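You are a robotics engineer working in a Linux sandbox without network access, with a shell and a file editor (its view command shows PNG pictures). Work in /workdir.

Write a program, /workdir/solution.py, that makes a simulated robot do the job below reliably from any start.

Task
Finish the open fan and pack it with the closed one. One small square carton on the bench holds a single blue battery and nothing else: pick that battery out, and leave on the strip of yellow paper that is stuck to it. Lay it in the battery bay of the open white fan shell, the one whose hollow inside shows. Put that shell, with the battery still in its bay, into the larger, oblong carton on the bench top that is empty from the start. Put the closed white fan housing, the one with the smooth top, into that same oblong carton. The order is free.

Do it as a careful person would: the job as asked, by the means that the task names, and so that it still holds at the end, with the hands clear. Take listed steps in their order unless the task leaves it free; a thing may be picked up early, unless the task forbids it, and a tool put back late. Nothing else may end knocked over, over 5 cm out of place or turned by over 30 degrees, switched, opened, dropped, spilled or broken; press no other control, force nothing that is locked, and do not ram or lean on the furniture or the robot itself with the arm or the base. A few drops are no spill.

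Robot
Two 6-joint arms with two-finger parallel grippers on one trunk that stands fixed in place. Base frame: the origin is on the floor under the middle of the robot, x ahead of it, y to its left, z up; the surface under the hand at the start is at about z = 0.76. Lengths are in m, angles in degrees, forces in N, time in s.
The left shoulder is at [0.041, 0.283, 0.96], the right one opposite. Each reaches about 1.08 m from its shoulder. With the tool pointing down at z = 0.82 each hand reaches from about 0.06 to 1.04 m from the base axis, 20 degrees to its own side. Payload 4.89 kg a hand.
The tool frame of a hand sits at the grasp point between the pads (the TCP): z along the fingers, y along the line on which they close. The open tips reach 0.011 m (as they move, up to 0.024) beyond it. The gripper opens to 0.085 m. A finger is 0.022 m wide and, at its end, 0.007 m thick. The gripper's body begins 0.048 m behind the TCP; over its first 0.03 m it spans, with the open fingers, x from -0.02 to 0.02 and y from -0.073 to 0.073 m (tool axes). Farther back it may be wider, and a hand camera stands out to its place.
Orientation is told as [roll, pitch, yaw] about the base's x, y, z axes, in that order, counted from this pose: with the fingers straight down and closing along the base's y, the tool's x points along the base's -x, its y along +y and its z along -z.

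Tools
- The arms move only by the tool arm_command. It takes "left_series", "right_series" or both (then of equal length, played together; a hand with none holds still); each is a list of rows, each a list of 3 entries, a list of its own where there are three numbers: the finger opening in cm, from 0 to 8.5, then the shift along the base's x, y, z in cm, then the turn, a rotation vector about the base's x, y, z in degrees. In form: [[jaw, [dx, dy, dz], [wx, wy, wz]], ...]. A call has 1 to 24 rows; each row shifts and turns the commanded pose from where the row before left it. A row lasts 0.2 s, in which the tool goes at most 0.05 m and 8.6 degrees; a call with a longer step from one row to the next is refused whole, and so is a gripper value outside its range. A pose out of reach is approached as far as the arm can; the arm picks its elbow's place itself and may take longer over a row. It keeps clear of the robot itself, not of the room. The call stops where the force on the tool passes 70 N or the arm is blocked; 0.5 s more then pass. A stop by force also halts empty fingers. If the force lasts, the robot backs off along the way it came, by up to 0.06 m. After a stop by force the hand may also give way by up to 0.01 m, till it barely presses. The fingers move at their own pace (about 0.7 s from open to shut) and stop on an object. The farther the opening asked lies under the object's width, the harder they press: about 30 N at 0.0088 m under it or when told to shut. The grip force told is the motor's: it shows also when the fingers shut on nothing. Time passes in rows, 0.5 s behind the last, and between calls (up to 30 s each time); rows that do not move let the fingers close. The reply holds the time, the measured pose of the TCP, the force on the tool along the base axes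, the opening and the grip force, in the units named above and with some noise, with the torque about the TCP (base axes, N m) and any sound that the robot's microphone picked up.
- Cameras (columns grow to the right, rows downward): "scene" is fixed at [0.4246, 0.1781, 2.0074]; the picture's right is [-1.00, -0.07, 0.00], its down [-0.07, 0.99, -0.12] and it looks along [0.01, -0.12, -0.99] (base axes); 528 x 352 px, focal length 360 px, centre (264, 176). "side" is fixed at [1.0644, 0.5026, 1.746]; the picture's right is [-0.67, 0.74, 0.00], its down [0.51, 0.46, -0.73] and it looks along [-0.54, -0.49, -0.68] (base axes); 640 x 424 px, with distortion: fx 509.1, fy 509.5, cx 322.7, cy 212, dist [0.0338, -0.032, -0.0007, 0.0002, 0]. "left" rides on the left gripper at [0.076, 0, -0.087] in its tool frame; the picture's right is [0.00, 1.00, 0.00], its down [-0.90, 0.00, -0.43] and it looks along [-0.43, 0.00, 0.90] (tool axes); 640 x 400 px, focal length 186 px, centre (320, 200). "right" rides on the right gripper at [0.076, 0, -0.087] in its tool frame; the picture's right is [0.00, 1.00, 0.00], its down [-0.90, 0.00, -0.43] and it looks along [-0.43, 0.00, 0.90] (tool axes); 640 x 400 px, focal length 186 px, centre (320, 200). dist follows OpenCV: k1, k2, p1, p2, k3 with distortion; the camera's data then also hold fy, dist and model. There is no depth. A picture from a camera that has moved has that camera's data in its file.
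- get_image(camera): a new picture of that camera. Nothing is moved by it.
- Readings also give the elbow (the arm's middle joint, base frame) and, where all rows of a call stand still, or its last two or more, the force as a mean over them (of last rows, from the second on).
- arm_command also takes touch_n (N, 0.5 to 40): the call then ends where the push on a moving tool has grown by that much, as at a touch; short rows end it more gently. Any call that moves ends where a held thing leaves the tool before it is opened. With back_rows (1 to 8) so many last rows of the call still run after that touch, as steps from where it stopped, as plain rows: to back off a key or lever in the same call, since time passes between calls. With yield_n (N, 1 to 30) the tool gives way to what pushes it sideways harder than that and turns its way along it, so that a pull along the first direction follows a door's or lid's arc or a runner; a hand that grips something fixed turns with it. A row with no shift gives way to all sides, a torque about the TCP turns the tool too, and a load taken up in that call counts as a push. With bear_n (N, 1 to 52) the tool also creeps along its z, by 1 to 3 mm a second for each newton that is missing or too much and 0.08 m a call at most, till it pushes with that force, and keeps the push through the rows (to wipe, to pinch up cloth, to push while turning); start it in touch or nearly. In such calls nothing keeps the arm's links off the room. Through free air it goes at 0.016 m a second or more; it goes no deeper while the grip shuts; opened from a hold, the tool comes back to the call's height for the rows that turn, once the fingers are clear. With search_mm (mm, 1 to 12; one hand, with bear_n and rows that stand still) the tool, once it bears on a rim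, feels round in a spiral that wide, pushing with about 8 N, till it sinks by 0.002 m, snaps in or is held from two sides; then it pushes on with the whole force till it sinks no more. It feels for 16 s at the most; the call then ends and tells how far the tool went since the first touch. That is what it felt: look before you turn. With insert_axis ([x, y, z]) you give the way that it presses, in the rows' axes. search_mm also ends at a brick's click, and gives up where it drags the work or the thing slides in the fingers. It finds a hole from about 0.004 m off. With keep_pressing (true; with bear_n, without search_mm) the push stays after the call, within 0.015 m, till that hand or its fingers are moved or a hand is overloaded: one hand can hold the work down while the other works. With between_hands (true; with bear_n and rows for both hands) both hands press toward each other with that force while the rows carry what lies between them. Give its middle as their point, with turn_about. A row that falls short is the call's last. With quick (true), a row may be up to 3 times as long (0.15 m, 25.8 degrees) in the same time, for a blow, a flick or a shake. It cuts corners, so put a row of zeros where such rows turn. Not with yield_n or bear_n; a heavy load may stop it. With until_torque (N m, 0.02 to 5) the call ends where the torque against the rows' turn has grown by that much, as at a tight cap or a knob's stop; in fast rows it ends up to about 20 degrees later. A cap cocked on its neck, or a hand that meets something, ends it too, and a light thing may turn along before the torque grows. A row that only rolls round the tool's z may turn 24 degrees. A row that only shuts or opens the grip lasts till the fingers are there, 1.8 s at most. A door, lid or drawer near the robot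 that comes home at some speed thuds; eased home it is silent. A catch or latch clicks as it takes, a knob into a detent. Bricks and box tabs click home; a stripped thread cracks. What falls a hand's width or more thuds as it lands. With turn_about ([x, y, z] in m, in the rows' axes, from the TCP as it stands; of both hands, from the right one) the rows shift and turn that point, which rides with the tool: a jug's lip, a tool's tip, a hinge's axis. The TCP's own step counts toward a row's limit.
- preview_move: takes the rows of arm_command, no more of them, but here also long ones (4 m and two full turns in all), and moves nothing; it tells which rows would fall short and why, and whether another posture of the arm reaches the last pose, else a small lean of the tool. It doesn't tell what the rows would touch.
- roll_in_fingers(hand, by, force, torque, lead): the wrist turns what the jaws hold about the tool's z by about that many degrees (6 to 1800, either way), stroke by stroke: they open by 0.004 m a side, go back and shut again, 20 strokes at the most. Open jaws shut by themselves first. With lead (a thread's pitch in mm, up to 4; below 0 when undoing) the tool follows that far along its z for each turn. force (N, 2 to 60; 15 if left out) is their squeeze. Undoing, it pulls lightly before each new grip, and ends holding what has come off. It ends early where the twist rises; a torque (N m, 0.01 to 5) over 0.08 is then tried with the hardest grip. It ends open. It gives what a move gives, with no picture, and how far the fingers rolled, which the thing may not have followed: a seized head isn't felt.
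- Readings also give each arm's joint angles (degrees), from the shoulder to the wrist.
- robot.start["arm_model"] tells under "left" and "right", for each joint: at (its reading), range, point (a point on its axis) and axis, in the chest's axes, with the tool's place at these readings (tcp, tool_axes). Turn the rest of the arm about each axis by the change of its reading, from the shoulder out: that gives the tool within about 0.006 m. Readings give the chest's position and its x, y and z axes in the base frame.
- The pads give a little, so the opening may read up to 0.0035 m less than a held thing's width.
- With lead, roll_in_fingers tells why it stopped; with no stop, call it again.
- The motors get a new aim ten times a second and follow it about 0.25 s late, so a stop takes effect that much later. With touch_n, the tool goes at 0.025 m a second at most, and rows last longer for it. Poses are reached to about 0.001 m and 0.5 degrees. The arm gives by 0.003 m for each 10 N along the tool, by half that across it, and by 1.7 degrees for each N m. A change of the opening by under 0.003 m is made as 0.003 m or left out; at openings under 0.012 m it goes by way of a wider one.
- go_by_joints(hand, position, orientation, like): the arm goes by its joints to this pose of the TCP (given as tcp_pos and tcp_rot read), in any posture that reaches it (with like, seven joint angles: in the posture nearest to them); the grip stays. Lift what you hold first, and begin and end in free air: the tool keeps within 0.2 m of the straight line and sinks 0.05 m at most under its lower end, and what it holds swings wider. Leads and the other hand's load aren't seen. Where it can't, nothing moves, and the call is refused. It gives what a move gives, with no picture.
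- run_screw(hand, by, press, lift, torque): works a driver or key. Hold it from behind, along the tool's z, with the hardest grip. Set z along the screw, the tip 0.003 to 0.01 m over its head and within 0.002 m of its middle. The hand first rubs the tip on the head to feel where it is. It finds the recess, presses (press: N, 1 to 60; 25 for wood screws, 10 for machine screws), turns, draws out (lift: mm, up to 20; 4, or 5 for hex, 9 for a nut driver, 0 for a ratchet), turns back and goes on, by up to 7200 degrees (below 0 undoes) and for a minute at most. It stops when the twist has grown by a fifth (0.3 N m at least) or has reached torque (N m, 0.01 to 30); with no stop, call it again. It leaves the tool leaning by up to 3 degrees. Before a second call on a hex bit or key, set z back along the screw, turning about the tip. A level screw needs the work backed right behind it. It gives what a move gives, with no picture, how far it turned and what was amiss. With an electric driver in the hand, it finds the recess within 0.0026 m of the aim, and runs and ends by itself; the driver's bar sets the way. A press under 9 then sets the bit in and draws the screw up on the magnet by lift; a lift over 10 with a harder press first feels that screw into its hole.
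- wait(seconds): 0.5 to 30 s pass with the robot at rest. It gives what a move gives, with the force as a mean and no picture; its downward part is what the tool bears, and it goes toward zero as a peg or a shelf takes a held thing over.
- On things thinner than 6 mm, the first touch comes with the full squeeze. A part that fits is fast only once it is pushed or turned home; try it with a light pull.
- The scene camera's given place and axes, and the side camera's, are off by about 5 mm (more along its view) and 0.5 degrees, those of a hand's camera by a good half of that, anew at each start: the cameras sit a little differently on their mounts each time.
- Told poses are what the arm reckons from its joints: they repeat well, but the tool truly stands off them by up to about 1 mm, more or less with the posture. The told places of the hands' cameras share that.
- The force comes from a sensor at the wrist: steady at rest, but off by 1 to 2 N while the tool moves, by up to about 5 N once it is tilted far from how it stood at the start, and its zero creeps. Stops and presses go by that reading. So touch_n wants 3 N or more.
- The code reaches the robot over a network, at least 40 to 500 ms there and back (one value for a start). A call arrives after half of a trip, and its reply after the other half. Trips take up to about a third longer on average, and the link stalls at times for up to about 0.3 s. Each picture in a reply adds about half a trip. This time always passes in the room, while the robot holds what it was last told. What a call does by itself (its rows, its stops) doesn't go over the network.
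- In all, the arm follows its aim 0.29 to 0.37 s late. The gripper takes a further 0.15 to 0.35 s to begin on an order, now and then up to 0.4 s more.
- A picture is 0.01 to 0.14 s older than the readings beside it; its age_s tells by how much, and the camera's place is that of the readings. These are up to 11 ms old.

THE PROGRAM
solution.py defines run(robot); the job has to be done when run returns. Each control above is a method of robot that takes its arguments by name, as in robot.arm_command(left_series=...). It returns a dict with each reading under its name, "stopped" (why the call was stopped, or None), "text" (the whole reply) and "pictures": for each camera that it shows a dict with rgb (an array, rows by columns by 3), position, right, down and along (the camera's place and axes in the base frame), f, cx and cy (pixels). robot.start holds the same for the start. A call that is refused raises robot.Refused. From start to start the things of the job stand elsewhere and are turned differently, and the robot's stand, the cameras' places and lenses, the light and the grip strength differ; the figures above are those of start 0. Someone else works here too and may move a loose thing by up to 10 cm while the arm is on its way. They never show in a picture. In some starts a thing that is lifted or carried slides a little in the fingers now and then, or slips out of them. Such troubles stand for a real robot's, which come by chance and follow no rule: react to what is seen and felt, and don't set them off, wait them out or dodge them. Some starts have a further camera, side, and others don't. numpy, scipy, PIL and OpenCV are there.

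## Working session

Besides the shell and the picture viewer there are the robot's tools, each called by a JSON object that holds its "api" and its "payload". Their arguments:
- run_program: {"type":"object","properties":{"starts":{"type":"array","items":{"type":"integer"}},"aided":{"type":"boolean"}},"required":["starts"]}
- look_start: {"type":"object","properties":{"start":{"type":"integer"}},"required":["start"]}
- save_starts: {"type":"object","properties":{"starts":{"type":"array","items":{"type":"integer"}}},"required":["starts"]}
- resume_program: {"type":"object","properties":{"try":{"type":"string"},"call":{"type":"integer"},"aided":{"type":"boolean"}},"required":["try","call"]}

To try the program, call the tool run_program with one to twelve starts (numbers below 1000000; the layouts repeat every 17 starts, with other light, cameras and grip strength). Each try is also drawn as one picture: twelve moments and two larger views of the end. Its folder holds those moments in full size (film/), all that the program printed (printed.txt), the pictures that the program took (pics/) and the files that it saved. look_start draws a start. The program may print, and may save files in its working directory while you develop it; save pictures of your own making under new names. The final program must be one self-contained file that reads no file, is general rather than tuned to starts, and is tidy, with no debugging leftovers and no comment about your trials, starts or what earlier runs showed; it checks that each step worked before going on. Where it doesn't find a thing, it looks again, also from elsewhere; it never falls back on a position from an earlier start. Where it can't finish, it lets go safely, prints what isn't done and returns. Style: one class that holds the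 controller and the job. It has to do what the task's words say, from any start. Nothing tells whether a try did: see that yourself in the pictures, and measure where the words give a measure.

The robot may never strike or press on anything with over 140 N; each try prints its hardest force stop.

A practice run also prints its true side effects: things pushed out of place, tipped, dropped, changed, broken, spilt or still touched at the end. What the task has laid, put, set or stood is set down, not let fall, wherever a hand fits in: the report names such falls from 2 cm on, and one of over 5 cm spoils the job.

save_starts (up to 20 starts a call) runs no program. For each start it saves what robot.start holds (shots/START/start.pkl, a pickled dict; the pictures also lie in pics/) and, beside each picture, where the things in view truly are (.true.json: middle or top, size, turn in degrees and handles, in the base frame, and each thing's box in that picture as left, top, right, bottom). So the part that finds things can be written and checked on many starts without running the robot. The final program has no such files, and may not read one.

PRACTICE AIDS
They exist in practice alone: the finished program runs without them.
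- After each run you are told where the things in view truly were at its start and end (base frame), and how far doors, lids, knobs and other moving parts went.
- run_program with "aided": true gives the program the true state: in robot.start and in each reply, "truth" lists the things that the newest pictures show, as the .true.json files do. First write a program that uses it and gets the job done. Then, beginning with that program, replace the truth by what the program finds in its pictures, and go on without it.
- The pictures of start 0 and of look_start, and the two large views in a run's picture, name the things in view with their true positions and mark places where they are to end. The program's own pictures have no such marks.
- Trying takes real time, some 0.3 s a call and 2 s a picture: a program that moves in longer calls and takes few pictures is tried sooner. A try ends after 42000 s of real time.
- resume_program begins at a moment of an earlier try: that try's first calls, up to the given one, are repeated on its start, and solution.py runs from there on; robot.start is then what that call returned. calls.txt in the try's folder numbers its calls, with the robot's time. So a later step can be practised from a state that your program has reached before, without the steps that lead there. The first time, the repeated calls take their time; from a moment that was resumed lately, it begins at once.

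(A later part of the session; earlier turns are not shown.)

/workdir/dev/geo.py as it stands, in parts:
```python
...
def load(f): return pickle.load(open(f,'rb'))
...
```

```bash
cd /workdir && cat dev/part1.py
```

```text
"""Lay the battery in the open fan shell, then pack the shell and the closed housing in the oblong carton.

Things are found with the hand cameras by fitting their known shapes to the pictures. Poses are 4 x 4
matrices in the base frame. Lengths are in metres and angles in radians.
"""
import itertools
from types import SimpleNamespace

import cv2
import numpy as np
from scipy.ndimage import gaussian_filter1d, map_coordinates
from scipy.optimize import least_squares
from scipy.spatial.transform import Rotation

MM = 0.001
DEG = np.pi / 180

BENCH_Z = 0.76
WORK_AREA = ((0.15, 1.10), (-0.90, 0.70))
CARD = 4 * MM                         # thickness of a carton's walls and floor
RIM_Z = BENCH_Z + 75 * MM
BATTERY_RADIUS, BATTERY_LENGTH = 9 * MM, 67 * MM

# A fan part has its origin under the middle of the battery bay, x toward its round head and z up.
FAN_X = MM * np.array([-91, -80, -70, -60, -50, -40, -30, -15, 0, 20, 40, 60, 76.6])
FAN_LEFT = MM * np.array([-8.6, 0.4, 7.2, 12.7, 16.9, 19.7, 21.3, 22.7, 24, 25.9, 27.2, 27.9, 28.2])
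FAN_RIGHT = -MM * np.array([39, 32.2, 27.4, 23.8, 21.7, 20.8, 21.1, 22.6, 24, 25.9, 27.2, 27.9, 28.2])
FAN_TOP = (MM * np.array([-91, -55, -25, 45]), MM * np.array([13.8, 18.5, 20.7, 23.5]))


# ---------------------------------------------------------------------------------------------- geometry

def frame(position=(0, 0, 0), yaw=0.0, pitch=0.0, roll=0.0):
    pose = np.eye(4)
    pose[:3, :3] = Rotation.from_euler("xyz", [roll, pitch, yaw]).as_matrix()
    pose[:3, 3] = position
    return pose


def nudged(pose, step):
    """The pose after a shift and a small turn (six numbers), both in its own axes."""
    change = np.eye(4)
    change[:3, :3] = Rotation.from_rotvec(step[3:6]).as_matrix()
    change[:3, 3] = step[:3]
    return pose @ change


def placed(pose, points):
    return np.asarray(points) @ pose[:3, :3].T + pose[:3, 3]


def yaw_of(pose):
    return np.arctan2(pose[1, 0], pose[0, 0])


def wrapped(angle):
    return (angle + np.pi) % (2 * np.pi) - np.pi


def along_polygon(corners, spacing):
    """Evenly spaced points on an anticlockwise polygon, with their outward normals."""
    corners = np.asarray(corners, float)
    sides = np.roll(corners, -1, 0) - corners
    lengths = np.linalg.norm(sides, axis=1)
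    starts = np.cumsum(lengths) - lengths
    way = np.arange(spacing / 2, lengths.sum(), spacing)
    side = np.searchsorted(starts, way, "right") - 1
    tangents = sides[side] / lengths[side, None]
    return corners[side] + tangents * (way - starts[side])[:, None], tangents[:, ::-1] * [1, -1]


# ------------------------------------------------------------------------------------------------ shapes
# A shape lists edge points and normals that lead from the bright to the dark side in one picture channel.

def fan_shape():
    hub, radius = np.array([FAN_X[-1], 0]), FAN_LEFT[-1]
    arc = np.linspace(-np.pi / 2, np.pi / 2, 19)[1:-1]
    outline = np.vstack([np.c_[FAN_X, FAN_RIGHT], hub + radius * np.c_[np.cos(arc), np.sin(arc)],
                         np.c_[FAN_X, FAN_LEFT][::-1]])
    rim, rim_normals = along_polygon(outline, 4 * MM)
    hole = MM * np.array([[3.6, 9], [3.6, 12], [9, 3.6], [12, 3.6], [7.6, 13.2], [10.7, 10.7], [13.2, 7.6]])
    hole_normals = np.vstack([[1, 0], [1, 0], [0, 1], [0, 1], -hole[4:] / np.linalg.norm(hole[4], axis=0)])
    quarters = np.array([[1, 1], [1, -1], [-1, 1], [-1, -1]])
    flat = np.vstack([rim] + [hub + hole * q for q in quarters])
    points = np.c_[flat, np.interp(flat[:, 0], *FAN_TOP)]
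    normals = np.vstack([rim_normals] + [hole_normals * q for q in quarters])
    wall = np.where(np.arange(len(points)) < len(rim), points[:, 2], 0)
    fitted = flat[:, 0] > FAN_X[0] + MM           # the end of the tail differs between shell and housing
    return SimpleNamespace(channel="white", points=points[fitted], normals=normals[fitted], wall=wall[fitted],
                           sketch=(rim, rim_normals), height=20 * MM, turn=2 * np.pi, outline=rim)


def carton_shape(length, width):
    half = np.array([length, width]) / 2
    line, out = along_polygon((half - CARD / 2) * [[-1, -1], [1, -1], [1, 1], [-1, 1]], 12 * MM)
    normals = np.vstack([out, -out])
    line = np.vstack([line, line])
    height = RIM_Z - BENCH_Z
    return SimpleNamespace(channel="red", points=np.c_[line + normals * CARD / 2, np.full(len(line), height)],
                           normals=normals, wall=np.zeros(len(line)), sketch=(line + normals * CARD, normals),
                           height=height, turn=np.pi, half=half)


def battery_points():
    ring = np.linspace(0, 2 * np.pi, 32, endpoint=False)
    return np.vstack([np.c_[np.full(len(ring), end * BATTERY_LENGTH / 2),
                            BATTERY_RADIUS * np.cos(ring), BATTERY_RADIUS * np.sin(ring)] for end in (-1, 1)])


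FAN = fan_shape()
OBLONG_CARTON = carton_shape(0.24, 0.20)
SQUARE_CARTON = carton_shape(0.19, 0.186)
BATTERY = battery_points()


# ----------------------------------------------------------------------------------------------- gripper
# A hand's pose has its origin at the TCP, z up along the wrist and x away from the hand's camera.

def tip_reach(opening):
    """How far the fingertips stand out below the TCP; they advance as the fingers close."""
    return np.sqrt(0.0575 ** 2 - (opening / 2 - 0.0055) ** 2) - 0.033


def gripper_blocks(opening):
    """The corners of convex blocks that enclose the fingers, their links and the palm."""
    side, tip = opening / 2, -tip_reach(opening)
    elbow = 0.070 + 0.24 * opening
    profiles = [(0.011, [(side, tip), (side + 0.0075, tip), (side + 0.0075, tip + 0.04), (side, tip + 0.04)]),
                (0.008, [(side + 0.0075, tip + 0.005), (side + 0.013, tip + 0.009), (side + 0.013, tip + 0.04),
                         (side + 0.0075, tip + 0.04)]),
                (0.014, [(side + 0.013, tip + 0.038), (side + 0.031, tip + 0.047), (0.067, elbow), (0.03, 0.1),
                         (side, tip + 0.04)]),
                (0.020, [(side, tip + 0.046), (side + 0.012, tip + 0.046), (0.02, 0.085), (0.006, 0.08)]),
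                (0.038, [(0, 0.075), (0.03, 0.075), (0.04, 0.14), (0, 0.14)]),
                (0.020, [(0, 0.047), (0.02, 0.047), (0.04, 0.085), (0, 0.085)])]
    return [np.array([(x, sign * y, z) for y, z in profile for x in (-depth, depth)])
            for depth, profile in profiles for sign in (-1, 1)]


# ------------------------------------------------------------------------------------------------ vision

def make_view(picture, mount, hand_pose, opening):
    """A hand camera's picture, with the channels that are searched and the pixels that the gripper hides."""
    told = np.eye(4)
    told[:3, :3] = Rotation.from_matrix(np.c_[picture["right"], picture["down"], picture["along"]]).as_matrix()
    told[:3, 3] = picture["position"]
    rgb = np.asarray(picture["rgb"], np.float32)
    red, green, blue = cv2.split(cv2.GaussianBlur(rgb, (0, 0), 0.7))
    view = SimpleNamespace(told=told, camera=nudged(told, mount), focal=picture["f"],
                           centre=np.array([picture["cx"], picture["cy"]]) - 0.5,
                           red=rgb[..., 0].copy(), white=rgb.min(2),
                           blue=(blue - np.maximum(red, green)) / (blue + 20),
                           brown=(red - blue) / (red + 20), free=np.ones(rgb.shape[:2], np.uint8))
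    for block in gripper_blocks(opening):
        hull = cv2.convexHull(project(view, placed(hand_pose, block)).clip(-5000, 5000).astype(np.int32))
        cv2.fillConvexPoly(view.free, hull, 0)
    view.free = cv2.erode(view.free, np.ones((5, 5), np.uint8), borderValue=0).astype(np.float32)
    return view


def project(view, points, camera=None):
    camera = view.camera if camera is None else camera
    local = (points - camera[:3, 3]) @ camera[:3, :3]
    return view.centre + view.focal * local[..., :2] / np.maximum(local[..., 2:], MM)


def on_level(view, pixels, z):
    """Where the rays through these pixels meet the level z."""
    flat = (np.asarray(pixels, float) - view.centre) / view.focal
    rays = np.concatenate([flat, np.ones_like(flat[..., :1])], -1) @ view.camera[:3, :3].T
    return view.camera[:3, 3] + rays * (z - view.camera[2, 3]) / np.minimum(rays[..., 2:], -MM)


def sample(image, pixels):
    return map_coordinates(image, [pixels[..., 1], pixels[..., 0]], order=1, cval=0.0)


def search(view, shape, floor_z, count):
    """The best rough poses of a shape standing on floor_z, by the directions of the edges seen from above."""
    cell = 3 * MM
    span = 1.3 * (view.camera[2, 3] - floor_z) + 0.1
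    xs, ys = (np.arange(max(low, middle - span), min(high, middle + span), cell)
              for (low, high), middle in zip(WORK_AREA, view.camera[:2, 3]))
    grid = np.stack(np.broadcast_arrays(xs[:, None], ys[None, :], floor_z + shape.height), -1)
    pixels = project(view, grid)
    plan = cv2.GaussianBlur(sample(cv2.GaussianBlur(getattr(view, shape.channel), (0, 0), 0.7), pixels), (0, 0), 0.8)
    seen = cv2.erode((sample(view.free, pixels) > 0.5).astype(np.uint8), np.ones((3, 3), np.uint8))
    slope = np.array(np.gradient(plan))
    slope *= seen / np.sqrt((slope ** 2).sum(0) + 4.0 ** 2)

    points, normals = shape.sketch
    radius = int(np.linalg.norm(points, axis=1).max() / cell) + 1
    best, best_yaw = np.zeros(plan.shape, np.float32), np.zeros(plan.shape)
    for yaw in np.arange(0, shape.turn, 3 * DEG):
        turn = frame(yaw=yaw)[:2, :2]
        cells = np.rint(points @ turn.T / cell).astype(int) + radius
        score = 0
        for axis in (0, 1):
            kernel = np.zeros((2 * radius + 1,) * 2, np.float32)
            np.add.at(kernel, tuple(cells.T), -(normals @ turn.T)[:, axis] / len(points))
            score = score + cv2.filter2D(slope[axis], -1, kernel, borderType=cv2.BORDER_CONSTANT)
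        best_yaw[score > best] = yaw
        best = np.maximum(best, score)
    peaks = np.argwhere((best == cv2.dilate(best, np.ones((9, 9), np.uint8))) & (best > 0.3))
    peaks = sorted(peaks, key=lambda peak: -best[tuple(peak)])[:count]
    return [frame((xs[i], ys[j], floor_z), best_yaw[i, j]) for i, j in peaks]


def trace_edges(view, shape, pose, reach):
    """Picture edges within reach (pixels) of a shape's edge points: which points, where, and the normals."""
    points = placed(pose, shape.points)
    normals = shape.normals @ pose[:3, :2].T
    pixels = project(view, points)
    across = project(view, points + MM * np.cross(pose[:3, 2], normals)) - pixels
    out = across[:, ::-1] * [1, -1] / np.linalg.norm(across, axis=1, keepdims=True)
    out *= np.sign(((project(view, points + MM * normals) - pixels) * out).sum(1))[:, None]
    wall_shown = ((project(view, points - shape.wall[:, None] * pose[:3, 2]) - pixels) * out).sum(1)
    usable = (wall_shown < 0.7) & (sample(view.free, pixels + 2 * out) > 0.5) & (sample(view.free, pixels) > 0.5)

    offsets = np.arange(-reach - 1, reach + 1.01, 0.25)
    profiles = sample(getattr(view, shape.channel), pixels[:, None] + offsets[:, None] * out[:, None])
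    fall = -4 * gaussian_filter1d(profiles, 2.5, axis=1, order=1, mode="nearest")
    peak = (fall > np.roll(fall, 1, 1)) & (fall >= np.roll(fall, -1, 1)) & (np.abs(offsets) <= reach)
    pick = np.argmax(peak * fall * np.exp(-0.5 * (offsets / reach) ** 2), 1).clip(1, len(offsets) - 2)
    rows = np.arange(len(pick))
    before, at, after = (fall[rows, pick + k] for k in (-1, 0, 1))
    found = usable & peak[rows, pick] & (at > 5)
    shift = offsets[pick] + 0.125 * (after - before) / np.maximum(2 * at - before - after, 1e-6)
    return SimpleNamespace(points=shape.points[found], pixels=(pixels + shift[:, None] * out)[found],
                           out=out[found], usable=int(usable.sum()))


def edge_errors(view, edges, pose, camera=None):
    return ((edges.pixels - project(view, placed(pose, edges.points), camera)) * edges.out).sum(1)


def solve(errors, spread, scale=0.5):
    """The parameters that explain the errors best, each held near zero by its expected spread."""
    fit = least_squares(lambda x: np.r_[errors(x * spread), 0.3 * x], np.zeros(len(spread)),
                        loss="cauchy", f_scale=scale, max_nfev=30)
    return fit.x * spread


ON_SURFACE = np.array([0.05, 0.05, 0, 0, 0, 0.5])       # spreads of a shift and turn in a thing's own axes
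ANY_WAY = np.array([0.05, 0.05, 0.02, 0.15, 0.3, 0.5])
BLUR = 1.0                                              # pixels by which bright things may look too large


def refine(view, shape, pose, freedom=ON_SURFACE, reaches=(6, 4, 2, 2)):
    """Fit a shape to the picture. Gives the pose, the share of its edges that match and the share in view."""
    for reach in reaches:
        edges = trace_edges(view, shape, pose, reach)
        if len(edges.points) < 12:
            return SimpleNamespace(pose=pose, match=0.0, shown=0.0)
        step = solve(lambda x: edge_errors(view, edges, nudged(pose, x)) - x[6], np.r_[freedom, BLUR], reach / 4)
        pose = nudged(pose, step)
    close = np.abs(edge_errors(view, edges, pose) - step[6]) < 0.8
    shown = sample(view.free, project(view, placed(pose, shape.points))).mean()
    return SimpleNamespace(pose=pose, match=close.sum() / edges.usable, shown=shown)


def values_on(view, channel, pose, xs, ys, z):
    """A channel's values on a grid of points of a thing, as far as they are in view."""
    pixels = project(view, placed(pose, [(x, y, z) for x in xs for y in ys]))
    return sample(getattr(view, channel), pixels)[sample(view.free, pixels) > 0.5]


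def hollow_shade(view, pose):
    """A fan part's brightness behind its head relative to the head: near 1 on a smooth top, low in a hollow."""
    across, top = MM * np.arange(-6, 16, 3), FAN_TOP[1][-1]
    behind = values_on(view, "white", pose, MM * np.arange(24, 37, 3), across, top)
    head = values_on(view, "white", pose, MM * np.arange(48, 58, 3), across, top)
    return np.median(behind) / max(np.median(head), 1) if len(behind) and len(head) else np.nan


def card_share(view, pose, half):
    """The share of a carton's opening through which brown card shows."""
    xs, ys = (np.linspace(-0.85 * size, 0.85 * size, 15) for size in half)
    brown = values_on(view, "brown", pose, xs, ys, RIM_Z - BENCH_Z)
    return np.mean(brown > 0.15) if len(brown) else 0.0


def blue_patches(view):
    """The pixels of each connected blue patch."""
    labels = cv2.connectedComponents((view.blue > 0.18).astype(np.uint8))[1]
    large = np.flatnonzero(np.bincount(labels.ravel()) > 15)[1:]
    return [np.argwhere(labels == label)[:, ::-1].astype(float) for label in large]


def fit_battery(view, pixels, pose, freedom):
    """Fit the battery's silhouette to blue pixels. Gives the pose and the remaining error in pixels."""
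    angles = np.linspace(0, 2 * np.pi, 32, endpoint=False)
    directions = np.array([np.cos(angles), np.sin(angles)])
    extents = (pixels @ directions).max(0)

    def errors(x):
        return extents - (project(view, placed(nudged(pose, x), BATTERY)) @ directions).max(0) - x[6]

    step = solve(errors, np.r_[freedom, BLUR / 2], 2.0)
    return SimpleNamespace(pose=nudged(pose, step), error=np.sqrt(np.mean(errors(step) ** 2)))


def lying_batteries(view, axis_z):
    """Poses of the batteries that lie in view; axis_z gives the height of a battery's axis at a place.

    The paper strip can cut a battery's blue in two, so pairs of patches are tried as well.
    """
    patches = blue_patches(view)
    found, used = [], set()
    for group in itertools.chain(*(itertools.combinations(range(len(patches)), n) for n in (1, 2))):
        if used.intersection(group):
            continue
        pixels = np.vstack([patches[k] for k in group])
        z = axis_z(on_level(view, pixels.mean(0), BENCH_Z + BATTERY_RADIUS))
        flat = on_level(view, pixels, z)[:, :2]
        middle, sides, angle = cv2.minAreaRect((flat / MM).astype(np.float32))
        if 58 < max(sides) < 95 and 13 < min(sides) < 36:
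            yaw = angle * DEG + (np.pi / 2 if sides[1] > sides[0] else 0)
            fit = fit_battery(view, pixels, frame((*np.multiply(middle, MM), z), yaw), ON_SURFACE)
            if fit.error < 2.0:
                found.append(fit.pose)
                used.update(group)
    return found


def calibrate(views, pose):
    """The offset of a camera on its mount, from pictures of one fan part taken with the hand turned."""
    mount = np.zeros(6)
    spread = np.r_[[4 * MM] * 3, [0.3 * DEG] * 3, ON_SURFACE, BLUR]
    for view in views:
        view.camera = view.told
    guesses = [refine(view, FAN, pose, ANY_WAY * [1, 1, 1, 0, 0, 1], (10, 8, 6, 4, 2)).pose for view in views]
    for _ in range(3):
        edges = [trace_edges(view, FAN, guess, 2) for view, guess in zip(views, guesses)]

        def errors(x):
            return np.concatenate([edge_errors(view, found, nudged(pose, x[6:12]), nudged(view.told, x[:6])) - x[12]
                                   for view, found in zip(views, edges)])

        step = solve(errors, spread, 0.5 if mount.any() else 5)
        mount, guesses = step[:6], [nudged(pose, step[6:12])] * len(views)
        for view in views:
            view.camera = nudged(view.told, mount)
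    match = (np.abs(errors(step)) < 0.8).sum() / max(1, sum(found.usable for found in edges))
    return mount, guesses[0], match
```

```bash
cd /workdir && cat dev/part2.py && cat dev/base.py && cat solution.py && ls dev runs
```

```text
# --------------------------------------------------------------------------------------------- clearance
# An obstacle is a function that gives the signed distance of points from a thing.

def fan_distance_map():
    corners = FAN.outline.astype(np.float32)
    steps = np.arange(-0.16, 0.16, 2 * MM)
    return np.array([[-cv2.pointPolygonTest(corners, (x, y), True) for x in steps] for y in steps])


FAN_DISTANCE = fan_distance_map()


def in_frame(pose, points):
    return (np.asarray(points) - pose[:3, 3]) @ pose[:3, :3]


def fan_obstacle(pose):
    def distance(points):
        local = in_frame(pose, points)
        cells = (local[..., :2] + 0.16) / (2 * MM)
        beside = map_coordinates(FAN_DISTANCE, [cells[..., 1], cells[..., 0]], order=1, mode="nearest")
        return np.maximum(beside, local[..., 2] - FAN_TOP[1][-1])
    return distance


def beyond_walls(carton, points):
    """The signed distance of points from the outer faces of a carton's walls, negative within them."""
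    excess = np.abs(in_frame(carton.pose, points)[..., :2]) - carton.half
    return np.linalg.norm(excess.clip(0), axis=-1) + excess.max(-1).clip(None, 0)


def carton_obstacle(carton, inside):
    def distance(points):
        beyond = beyond_walls(carton, points)
        return np.maximum(-beyond - CARD if inside else beyond, points[..., 2] - RIM_Z)
    return distance


def gripper_points(opening):
    """Points on the edges of the gripper's lower part."""
    points = []
    for block in gripper_blocks(opening)[:8]:
        profile = block[::2, 1:]
        for start, end in zip(profile, np.roll(profile, -1, 0)):
            line = np.linspace(start, end, int(np.linalg.norm(end - start) / (5 * MM)) + 1, endpoint=False)
            points += [np.c_[np.full(len(line), x), line] for x in (block[0, 0], 0, block[1, 0])]
    return np.vstack(points)


def clearance(poses, points, obstacles):
    """For each pose, the least distance of the points that it carries from the obstacles."""
    poses = np.asarray(poses)
    moved = np.einsum("kij,nj->kni", poses[:, :3, :3], points) + poses[:, None, :3, 3]
    return np.min([np.full(len(poses), 1.0)] + [obstacle(moved).min(1) for obstacle in obstacles], 0)


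def fan_section(x):
    """The middle and the width of a fan part between fingers that take it at x."""
    under_pads = x + MM * np.array([-11, 0, 11])
    left, right = np.interp(under_pads, FAN_X, FAN_LEFT).max(), np.interp(under_pads, FAN_X, FAN_RIGHT).min()
    return (left + right) / 2, left - right
import numpy as np, pickle, cv2
from scipy.spatial.transform import Rotation as Rot
R0=np.diag([-1.,1.,-1.])
def rot_of(rpy): return Rot.from_euler('xyz',rpy,degrees=True).as_matrix()@R0
class X:
    def __init__(s,robot):
        s.r=robot; s.st=robot.start; s.jaw={'left':8.5,'right':8.5}; s.n=0
    def pose(s,h): return np.array(s.st[h+'_tcp_pos'],float), rot_of(s.st[h+'_tcp_rot'])
    def move(s,h,p=None,rpy=None,jaw=None,step=0.045,**kw):
        p0,Ra=s.pose(h)
        p=p0 if p is None else np.array(p,float)
        Rb=Ra if rpy is None else rot_of(rpy)
        if jaw is not None: s.jaw[h]=jaw
        w=Rot.from_matrix(Rb@Ra.T).as_rotvec(degrees=True)
        n=max(1,int(np.ceil(max(np.linalg.norm(p-p0)/step,np.linalg.norm(w)/8.))))
        rows=[[s.jaw[h],list((p-p0)*100/n),list(w/n)] for _ in range(n)]
        for i in range(0,n,24):
            s.st=s.r.arm_command(**{h+'_series':rows[i:i+24]},**kw)
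            if s.st['stopped']: break
        print('mv',h[0],s.st[h+'_tcp_pos'],s.st[h+'_tcp_rot'][2],s.st[h+'_gripper_width'],s.st[h+'_grasp_force'],(s.st['stopped'] or '')[:70])
        return s.st
    def snap(s,cam,name):
        r=s.r.get_image(camera=cam)
        pickle.dump({'pic':r['pictures'][cam],'truth':r.get('truth'),'st':{k:v for k,v in r.items() if k not in('pictures',)}},open(f'{name}.pkl','wb'))
        cv2.imwrite(name+'.png',r['pictures'][cam]['rgb'][:,:,::-1])
        return r
import numpy as np, pickle, cv2
from scipy.spatial.transform import Rotation as Rot
R0=np.diag([-1.,1.,-1.])
def rot_of(rpy): return Rot.from_euler('xyz',rpy,degrees=True).as_matrix()@R0
class X:
    def __init__(s,robot):
        s.r=robot; s.st=robot.start; s.jaw={'left':8.5,'right':8.5}; s.n=0
    def pose(s,h): return np.array(s.st[h+'_tcp_pos'],float), rot_of(s.st[h+'_tcp_rot'])
    def move(s,h,p=None,rpy=None,jaw=None,step=0.045,**kw):
        p0,Ra=s.pose(h)
        p=p0 if p is None else np.array(p,float)
        Rb=Ra if rpy is None else rot_of(rpy)
        if jaw is not None: s.jaw[h]=jaw
        w=Rot.from_matrix(Rb@Ra.T).as_rotvec(degrees=True)
        n=max(1,int(np.ceil(max(np.linalg.norm(p-p0)/step,np.linalg.norm(w)/8.))))
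        rows=[[s.jaw[h],list((p-p0)*100/n),list(w/n)] for _ in range(n)]
        for i in range(0,n,24):
            s.st=s.r.arm_command(**{h+'_series':rows[i:i+24]},**kw)
            if s.st['stopped']: break
        if s.st['stopped']: print(s.st['stopped'])
        return s.st
    def snap(s,cam,name):
        r=s.r.get_image(camera=cam)
        pickle.dump({'pic':r['pictures'][cam],'truth':r.get('truth'),'st':{k:v for k,v in r.items() if k not in('pictures',)}},open(f'{name}.pkl','wb'))
        cv2.imwrite(name+'.png',r['pictures'][cam]['rgb'][:,:,::-1])
        return r
B='taped coiled-lead battery';S='fan shell';H='closed fan housing';C='torn carton'
def run(robot):
    x=X(robot); K={}
    def upd(r):
        for t in r['truth']: K[t['name']]=t
    def snap(n):
        r=x.r.get_image(camera='right'); upd(r)
        pickle.dump({'pic':r['pictures']['right'],'truth':dict(K),'st':{k:v for k,v in x.st.items() if k not in('pictures','truth')}},open(f'a_{n}.pkl','wb'))
    def look(n,c,yaw,z,back=0.0):
        a=np.radians(yaw); Hh=z+0.087-0.78
        d=0.076-0.12*Hh+back
        x.move('right',[c[0]+d*np.cos(a),c[1]+d*np.sin(a),z],[0,0,yaw]); snap(n)
    upd(robot.start)
    x.move('left',[0.25,0.7,1.1],[0,0,0])
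    x.move('right',[0.78,-0.35,1.10],[0,0,0]); snap('C')
    x.move('right',[0.46,-0.22,1.12],[0,0,0]); snap('A')
    x.move('right',[0.46,0.16,1.12],[0,0,0]); snap('B')
    s=K[S]['centre']
    look('s1',s,0,0.88); look('s2',s,80,0.88); x.move('right',None,[0,0,0]); look('s3',s,-80,0.88)
    look('bat',K[B]['centre'],0,0.875,-0.02)
    y=K[H]['yaw']; y=(y+90)%180-90
    look('h',K[H]['centre'],y,0.875,-0.02)
dev:
ba.py
base.py
geo.py
lay.py
m0.png
m1.png
m_right.png
m_side.png
mont.py
part1.py
part2.py
summ.py
t1.png
t2.png
t3.png
t_bat.py
t_per.py
t_slot.py

runs:
002_start0
003_start0
004_start0
005_start18
005_start20
005_start22
005_start24
005_start25
005_start27
005_start28
005_start31
005_start33
005_start40
```

```bash
cd /workdir && cat dev/t_per.py dev/t_bat.py dev/t_slot.py dev/lay.py dev/mont.py; ls runs/004_start0 runs/004_start0/film; python3 -c "
import json;print(json.dumps(json.load(open('start0/pics/000_right.json')))[:600])
import glob
for f in glob.glob('shots/0/pics/*scene*.true.json'): 
    d=json.load(open(f)); print(json.dumps(d)[:2500])
"
```

```text
import sys,glob,time; sys.path.insert(0,'/workdir/dev')
from part1 import *
from geo import load
def hp(st,h='right'):
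    r=np.radians(st[h+'_tcp_rot']); return frame(st[h+'_tcp_pos'],r[2],r[1],r[0])
def V(d,m=np.zeros(6)): return make_view(d['pic'],m,hp(d['st']),d['st']['right_gripper_width'])
def fanpose(t):
    return frame((*t['centre'][:2],t['foot_top_z'][0]),np.radians(t['yaw']))@frame((-0.0069,0.0057,0))
def err(p,q,per=360):
    e=np.linalg.inv(q)@p; return '(%.1f %.1f %.1f %.1f)'%(*(e[:3,3]*1000),(np.degrees(yaw_of(e))+per/2)%per-per/2)
if __name__=='__main__':
  for R in sorted(glob.glob('/workdir/runs/005_*')):
    D={n:load(f'{R}/a_{n}.pkl') for n in 'A B C s1 s2 s3 bat h'.split()}
    T=D['h']['truth']; t0=time.time()
    v=V(D['A']); c=search(v,FAN,0.76,3); t1=time.time(); f=[refine(v,FAN,p) for p in c]
    S=fanpose(T['fan shell']); 
    f0=min(f,key=lambda a:np.linalg.norm(a.pose[:2,3]-S[:2,3]))
    vs=[V(D[n]) for n in('s1','s2','s3')]
    m,p,q=calibrate(vs,f0.pose); np.save(R+'/m.npy',m)
    print(R[-7:],'%.1fs'%(t1-t0),err(f0.pose,S),[round(a.match,2) for a in f],'cal',np.round(m[:3]*1000,1),np.round(np.degrees(m[3:]),2),err(p,S),round(q,2),'%.1fs'%(time.time()-t1))
    out=''
    for n in ('C','h'):
        v=V(D[n],m); H=fanpose(D[n]['truth']['closed fan housing'])
        f=[refine(v,FAN,p) for p in search(v,FAN,0.76,3)]
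        out+=f' {n}: '+' '.join((err(a.pose,H) if np.linalg.norm(a.pose[:2,3]-H[:2,3])<0.03 else '')+'%.2f/%.2f'%(a.match,a.shown) for a in f)
    print('    ',out); out=''
    for n,sh,nm in (('A',SQUARE_CARTON,'small carton'),('B',OBLONG_CARTON,'torn carton')):
        v=V(D[n],m); t=D[n]['truth'][nm]; H=frame((*t['centre'][:2],0.76),np.radians(t['yaw']+90))
        f=[refine(v,sh,p) for p in search(v,sh,0.76,3)]
        out+=f' {n}: '+' '.join((err(a.pose,H,90) if np.linalg.norm(a.pose[:2,3]-H[:2,3])<0.01 else '')+'%.2f/%.2f'%(a.match,a.shown) for a in f)
    print('    ',out)
from t_per import *
for R in sorted(glob.glob('/workdir/runs/005_*')):
    D={n:load(f'{R}/a_{n}.pkl') for n in 'A B C s1 s2 s3 bat h'.split()}; m=np.load(R+'/m.npy'); T=D['h']['truth']
    B=frame(T['taped coiled-lead battery']['centre']); out=''
    for n in ('A','B','bat'):
        v=V(D[n],m); f=lying_batteries(v,lambda p:0.774)
        out+=f' {n} {len(f)}:'+''.join(err(p,B,180) for p in f if np.linalg.norm(p[:2,3]-B[:2,3])<0.03)
    px=max([p for p in blue_patches(v) if np.linalg.norm(p.mean(0)-project(v,B[:3,3]))<20],key=len); fb=fit_battery(v,px,B,ANY_WAY*[1,1,1,0,1,1])
    out+=' free '+err(fb.pose,B,180)+'%.2f'%fb.error
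    sh=[hollow_shade(V(D[n],m),refine(V(D[n],m),FAN,fanpose(T['fan shell'])).pose) for n in('A','B','s1','s2','s3')]
    ho=[hollow_shade(V(D[n],m),refine(V(D[n],m),FAN,fanpose(D[n]['truth']['closed fan housing'])).pose) for n in('C','h')]
    cs=[card_share(V(D[n],m),frame((*D[n]['truth'][nm]['centre'][:2],0.76),np.radians(D[n]['truth'][nm]['yaw']+90)),s.half) for n,s,nm in (('A',SQUARE_CARTON,'small carton'),('B',OBLONG_CARTON,'torn carton'))]
    print(R[-2:],out,np.round(sh,2),np.round(ho,2),np.round(cs,2))
exec(open('/workdir/dev/part1.py').read()+open('/workdir/dev/part2.py').read())
from scipy.optimize import differential_evolution
C=SimpleNamespace(pose=frame((0,0,0.76)),half=OBLONG_CARTON.half); wall=carton_obstacle(C,True)
body=np.c_[FAN.outline[::2],np.full(len(FAN.outline[::2]),0.005)]
for gx in (0.01,0.0,-0.015):
  m,w=fan_section(gx); hand=frame((gx,m,0.006+tip_reach(w))); G=placed(hand,gripper_points(w+0.005)); P=np.vstack([body,G]); 
  for base in (0,np.pi):
   for rng in ((-15,15),(30,90),(90,150)):
    def f(x,pr=False):
        A=frame((x[0],x[1],0.764),x[2]); B=frame((x[3],x[4],0.764),x[2]+x[5]+base)
        a=clearance([A],P,[wall])[0]; b=clearance([B],P,[wall,fan_obstacle(A)])[0]
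        return -min(a,b)
    r=differential_evolution(f,[(-.06,.06),(-.06,.06),(rng[0]*DEG,rng[1]*DEG),(-.06,.06),(-.06,.06),(-.5,.5)],maxiter=70,popsize=12,seed=1,polish=False,tol=0)
    print(gx,round(base),rng,'clear %.1f'%(-r.fun*1000),np.round(r.x[[0,1,3,4]]*1000),np.round(np.degrees([r.x[2],r.x[2]+r.x[5]+base])))
print(len(P))
import json,glob,numpy as np
def layout(s):
    th={}
    for f in sorted(glob.glob(f'/workdir/shots/{s}/pics/*.true.json')):
        for t in json.load(open(f))['things']: th.setdefault(t['name'],t)
    return th
import sys
from PIL import Image, ImageDraw
def mont(files,out,cols=2,scale=1.0,crop=None):
    ims=[Image.open(f).convert('RGB') for f in files]
    if crop: ims=[i.crop(crop) for i in ims]
    ims=[i.resize((int(i.width*scale),int(i.height*scale)),Image.BICUBIC) for i in ims]
    w=max(i.width for i in ims);h=max(i.height for i in ims)
    W=Image.new('RGB',(w*cols,h*((len(ims)+cols-1)//cols)))
    for j,im in enumerate(ims):
        ImageDraw.Draw(im).text((4,4),files[j][-32:],fill=(255,0,255))
        W.paste(im,((j%cols)*w,(j//cols)*h))
    W.save(out)
if __name__=='__main__':
    mont(sys.argv[4:],sys.argv[1],int(sys.argv[2]),float(sys.argv[3]))
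runs/004_start0:
b6.pkl
b6.png
calls.txt
film
film.png
g_1.8.pkl
g_1.8.png
g_3.pkl
g_3.png
g_6.pkl
g_6.png
g_8.5.pkl
g_8.5.png
gs_1.8.pkl
gs_3.pkl
gs_6.pkl
gs_8.5.pkl
h0.pkl
h0.png
h1.pkl
h1.png
h2.pkl
h2.png
h3.pkl
h3.png
h4.pkl
h4.png
h5.pkl
h5.png
hh0.pkl
hh0.png
hh1.pkl
hh1.png
pics
printed.txt
s0.pkl
s0.png
s1.pkl
s1.png
s2.pkl
s2.png
s3.pkl
s3.png
s4.pkl
s4.png
s5.pkl
s5.png
solution.py

runs/004_start0/film:
00_0s.png
01_6s.png
02_19s.png
03_26s.png
04_36s.png
05_47s.png
06_54s.png
07_68s.png
08_75s.png
09_83s.png
10_99s.png
11_103s.png
{"position": [0.5346, -0.3738, 1.238], "right": [0.0014, 1.0, -0.0034], "down": [0.902, 0.0002, 0.4316], "along": [0.4316, -0.0037, -0.902], "f": 186.5, "cx": 320.0, "cy": 200.0, "age_s": 0.045}
{"time_s": 0.0, "things": [{"name": "taped coiled-lead battery", "centre": [0.401, -0.24, 0.774], "size": [0.071, 0.018, 0.019], "yaw": 0.0, "tilt": 0, "foot_top_z": [0.764, 0.784], "box": [267, 97, 287, 104]}, {"name": "battery bay", "top": [0.42, -0.01, 0.762], "size": [0.08, 0.023], "yaw": 0.0}, {"name": "fan shell", "centre": [0.427, -0.016, 0.773], "size": [0.195, 0.067, 0.026], "yaw": 0.0, "tilt": 0, "foot_top_z": [0.76, 0.786], "box": [236, 154, 293, 171]}, {"name": "torn carton", "centre": [0.368, 0.321, 0.797], "size": [0.2, 0.24, 0.075], "yaw": 114.0, "tilt": 0, "foot_top_z": [0.76, 0.835], "box": [238, 223, 322, 306]}, {"name": "closed fan housing", "centre": [0.867, -0.276, 0.771], "size": [0.195, 0.067, 0.025], "yaw": -73.0, "tilt": 0, "foot_top_z": [0.758, 0.783], "box": [133, 55, 162, 108]}, {"name": "battery lead", "centre": [0.589, -0.269, 0.763], "corners": [[0.582, -0.154, 0.769], [0.582, -0.154, 0.769], [0.568, -0.382, 0.762], [0.568, -0.382, 0.762]], "top_z": 0.769, "box": [222, 60, 234, 120]}, {"name": "battery lead",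 "centre": [0.584, -0.537, 0.762], "corners": [[0.633, -0.456, 0.761], [0.633, -0.449, 0.761], [0.525, -0.547, 0.769], [0.553, -0.588, 0.761]], "top_z": 0.769, "box": [217, 7, 249, 41]}, {"name": "fan wheel", "centre": [0.497, -0.01, 0.772], "moves": "turns", "axis": [0.0, 0.0, 1.0], "pivot": [0.497, -0.01, 0.77], "now": 0.0, "shut_open": [0.0, 360.0], "box": [240, 158, 249, 167]}, {"name": "battery", "centre": [0.491, -0.543, 0.769], "size": [0.068, 0.018, 0.018], "yaw": -5.0, "tilt": 0, "foot_top_z": [0.76, 0.778], "box": [249, 15, 268, 23]}, {"name": "release sheet", "centre": [0.44, -0.503, 0.76], "corners": [[0.528, -0.431, 0.76], [0.392, -0.4, 0.76], [0.351, -0.575, 0.761], [0.488, -0.606, 0.762]], "top_z": 0.762, "own_corners": [[0.392, -0.4, 0.76], [0.351, -0.575, 0.761], [0.488, -0.606, 0.762], [0.528, -0.431, 0.76]], "lies_open": 1.0, "box": [246, 4, 296, 59]}, {"name": "battery", "centre": [0.494, -0.572, 0.769], "size": [0.068, 0.018, 0.018], "yaw": 6.0, "tilt": 1, "foot_top_z": [0.76, 0.779], "box": [249, 9, 267, 14]}]}
```

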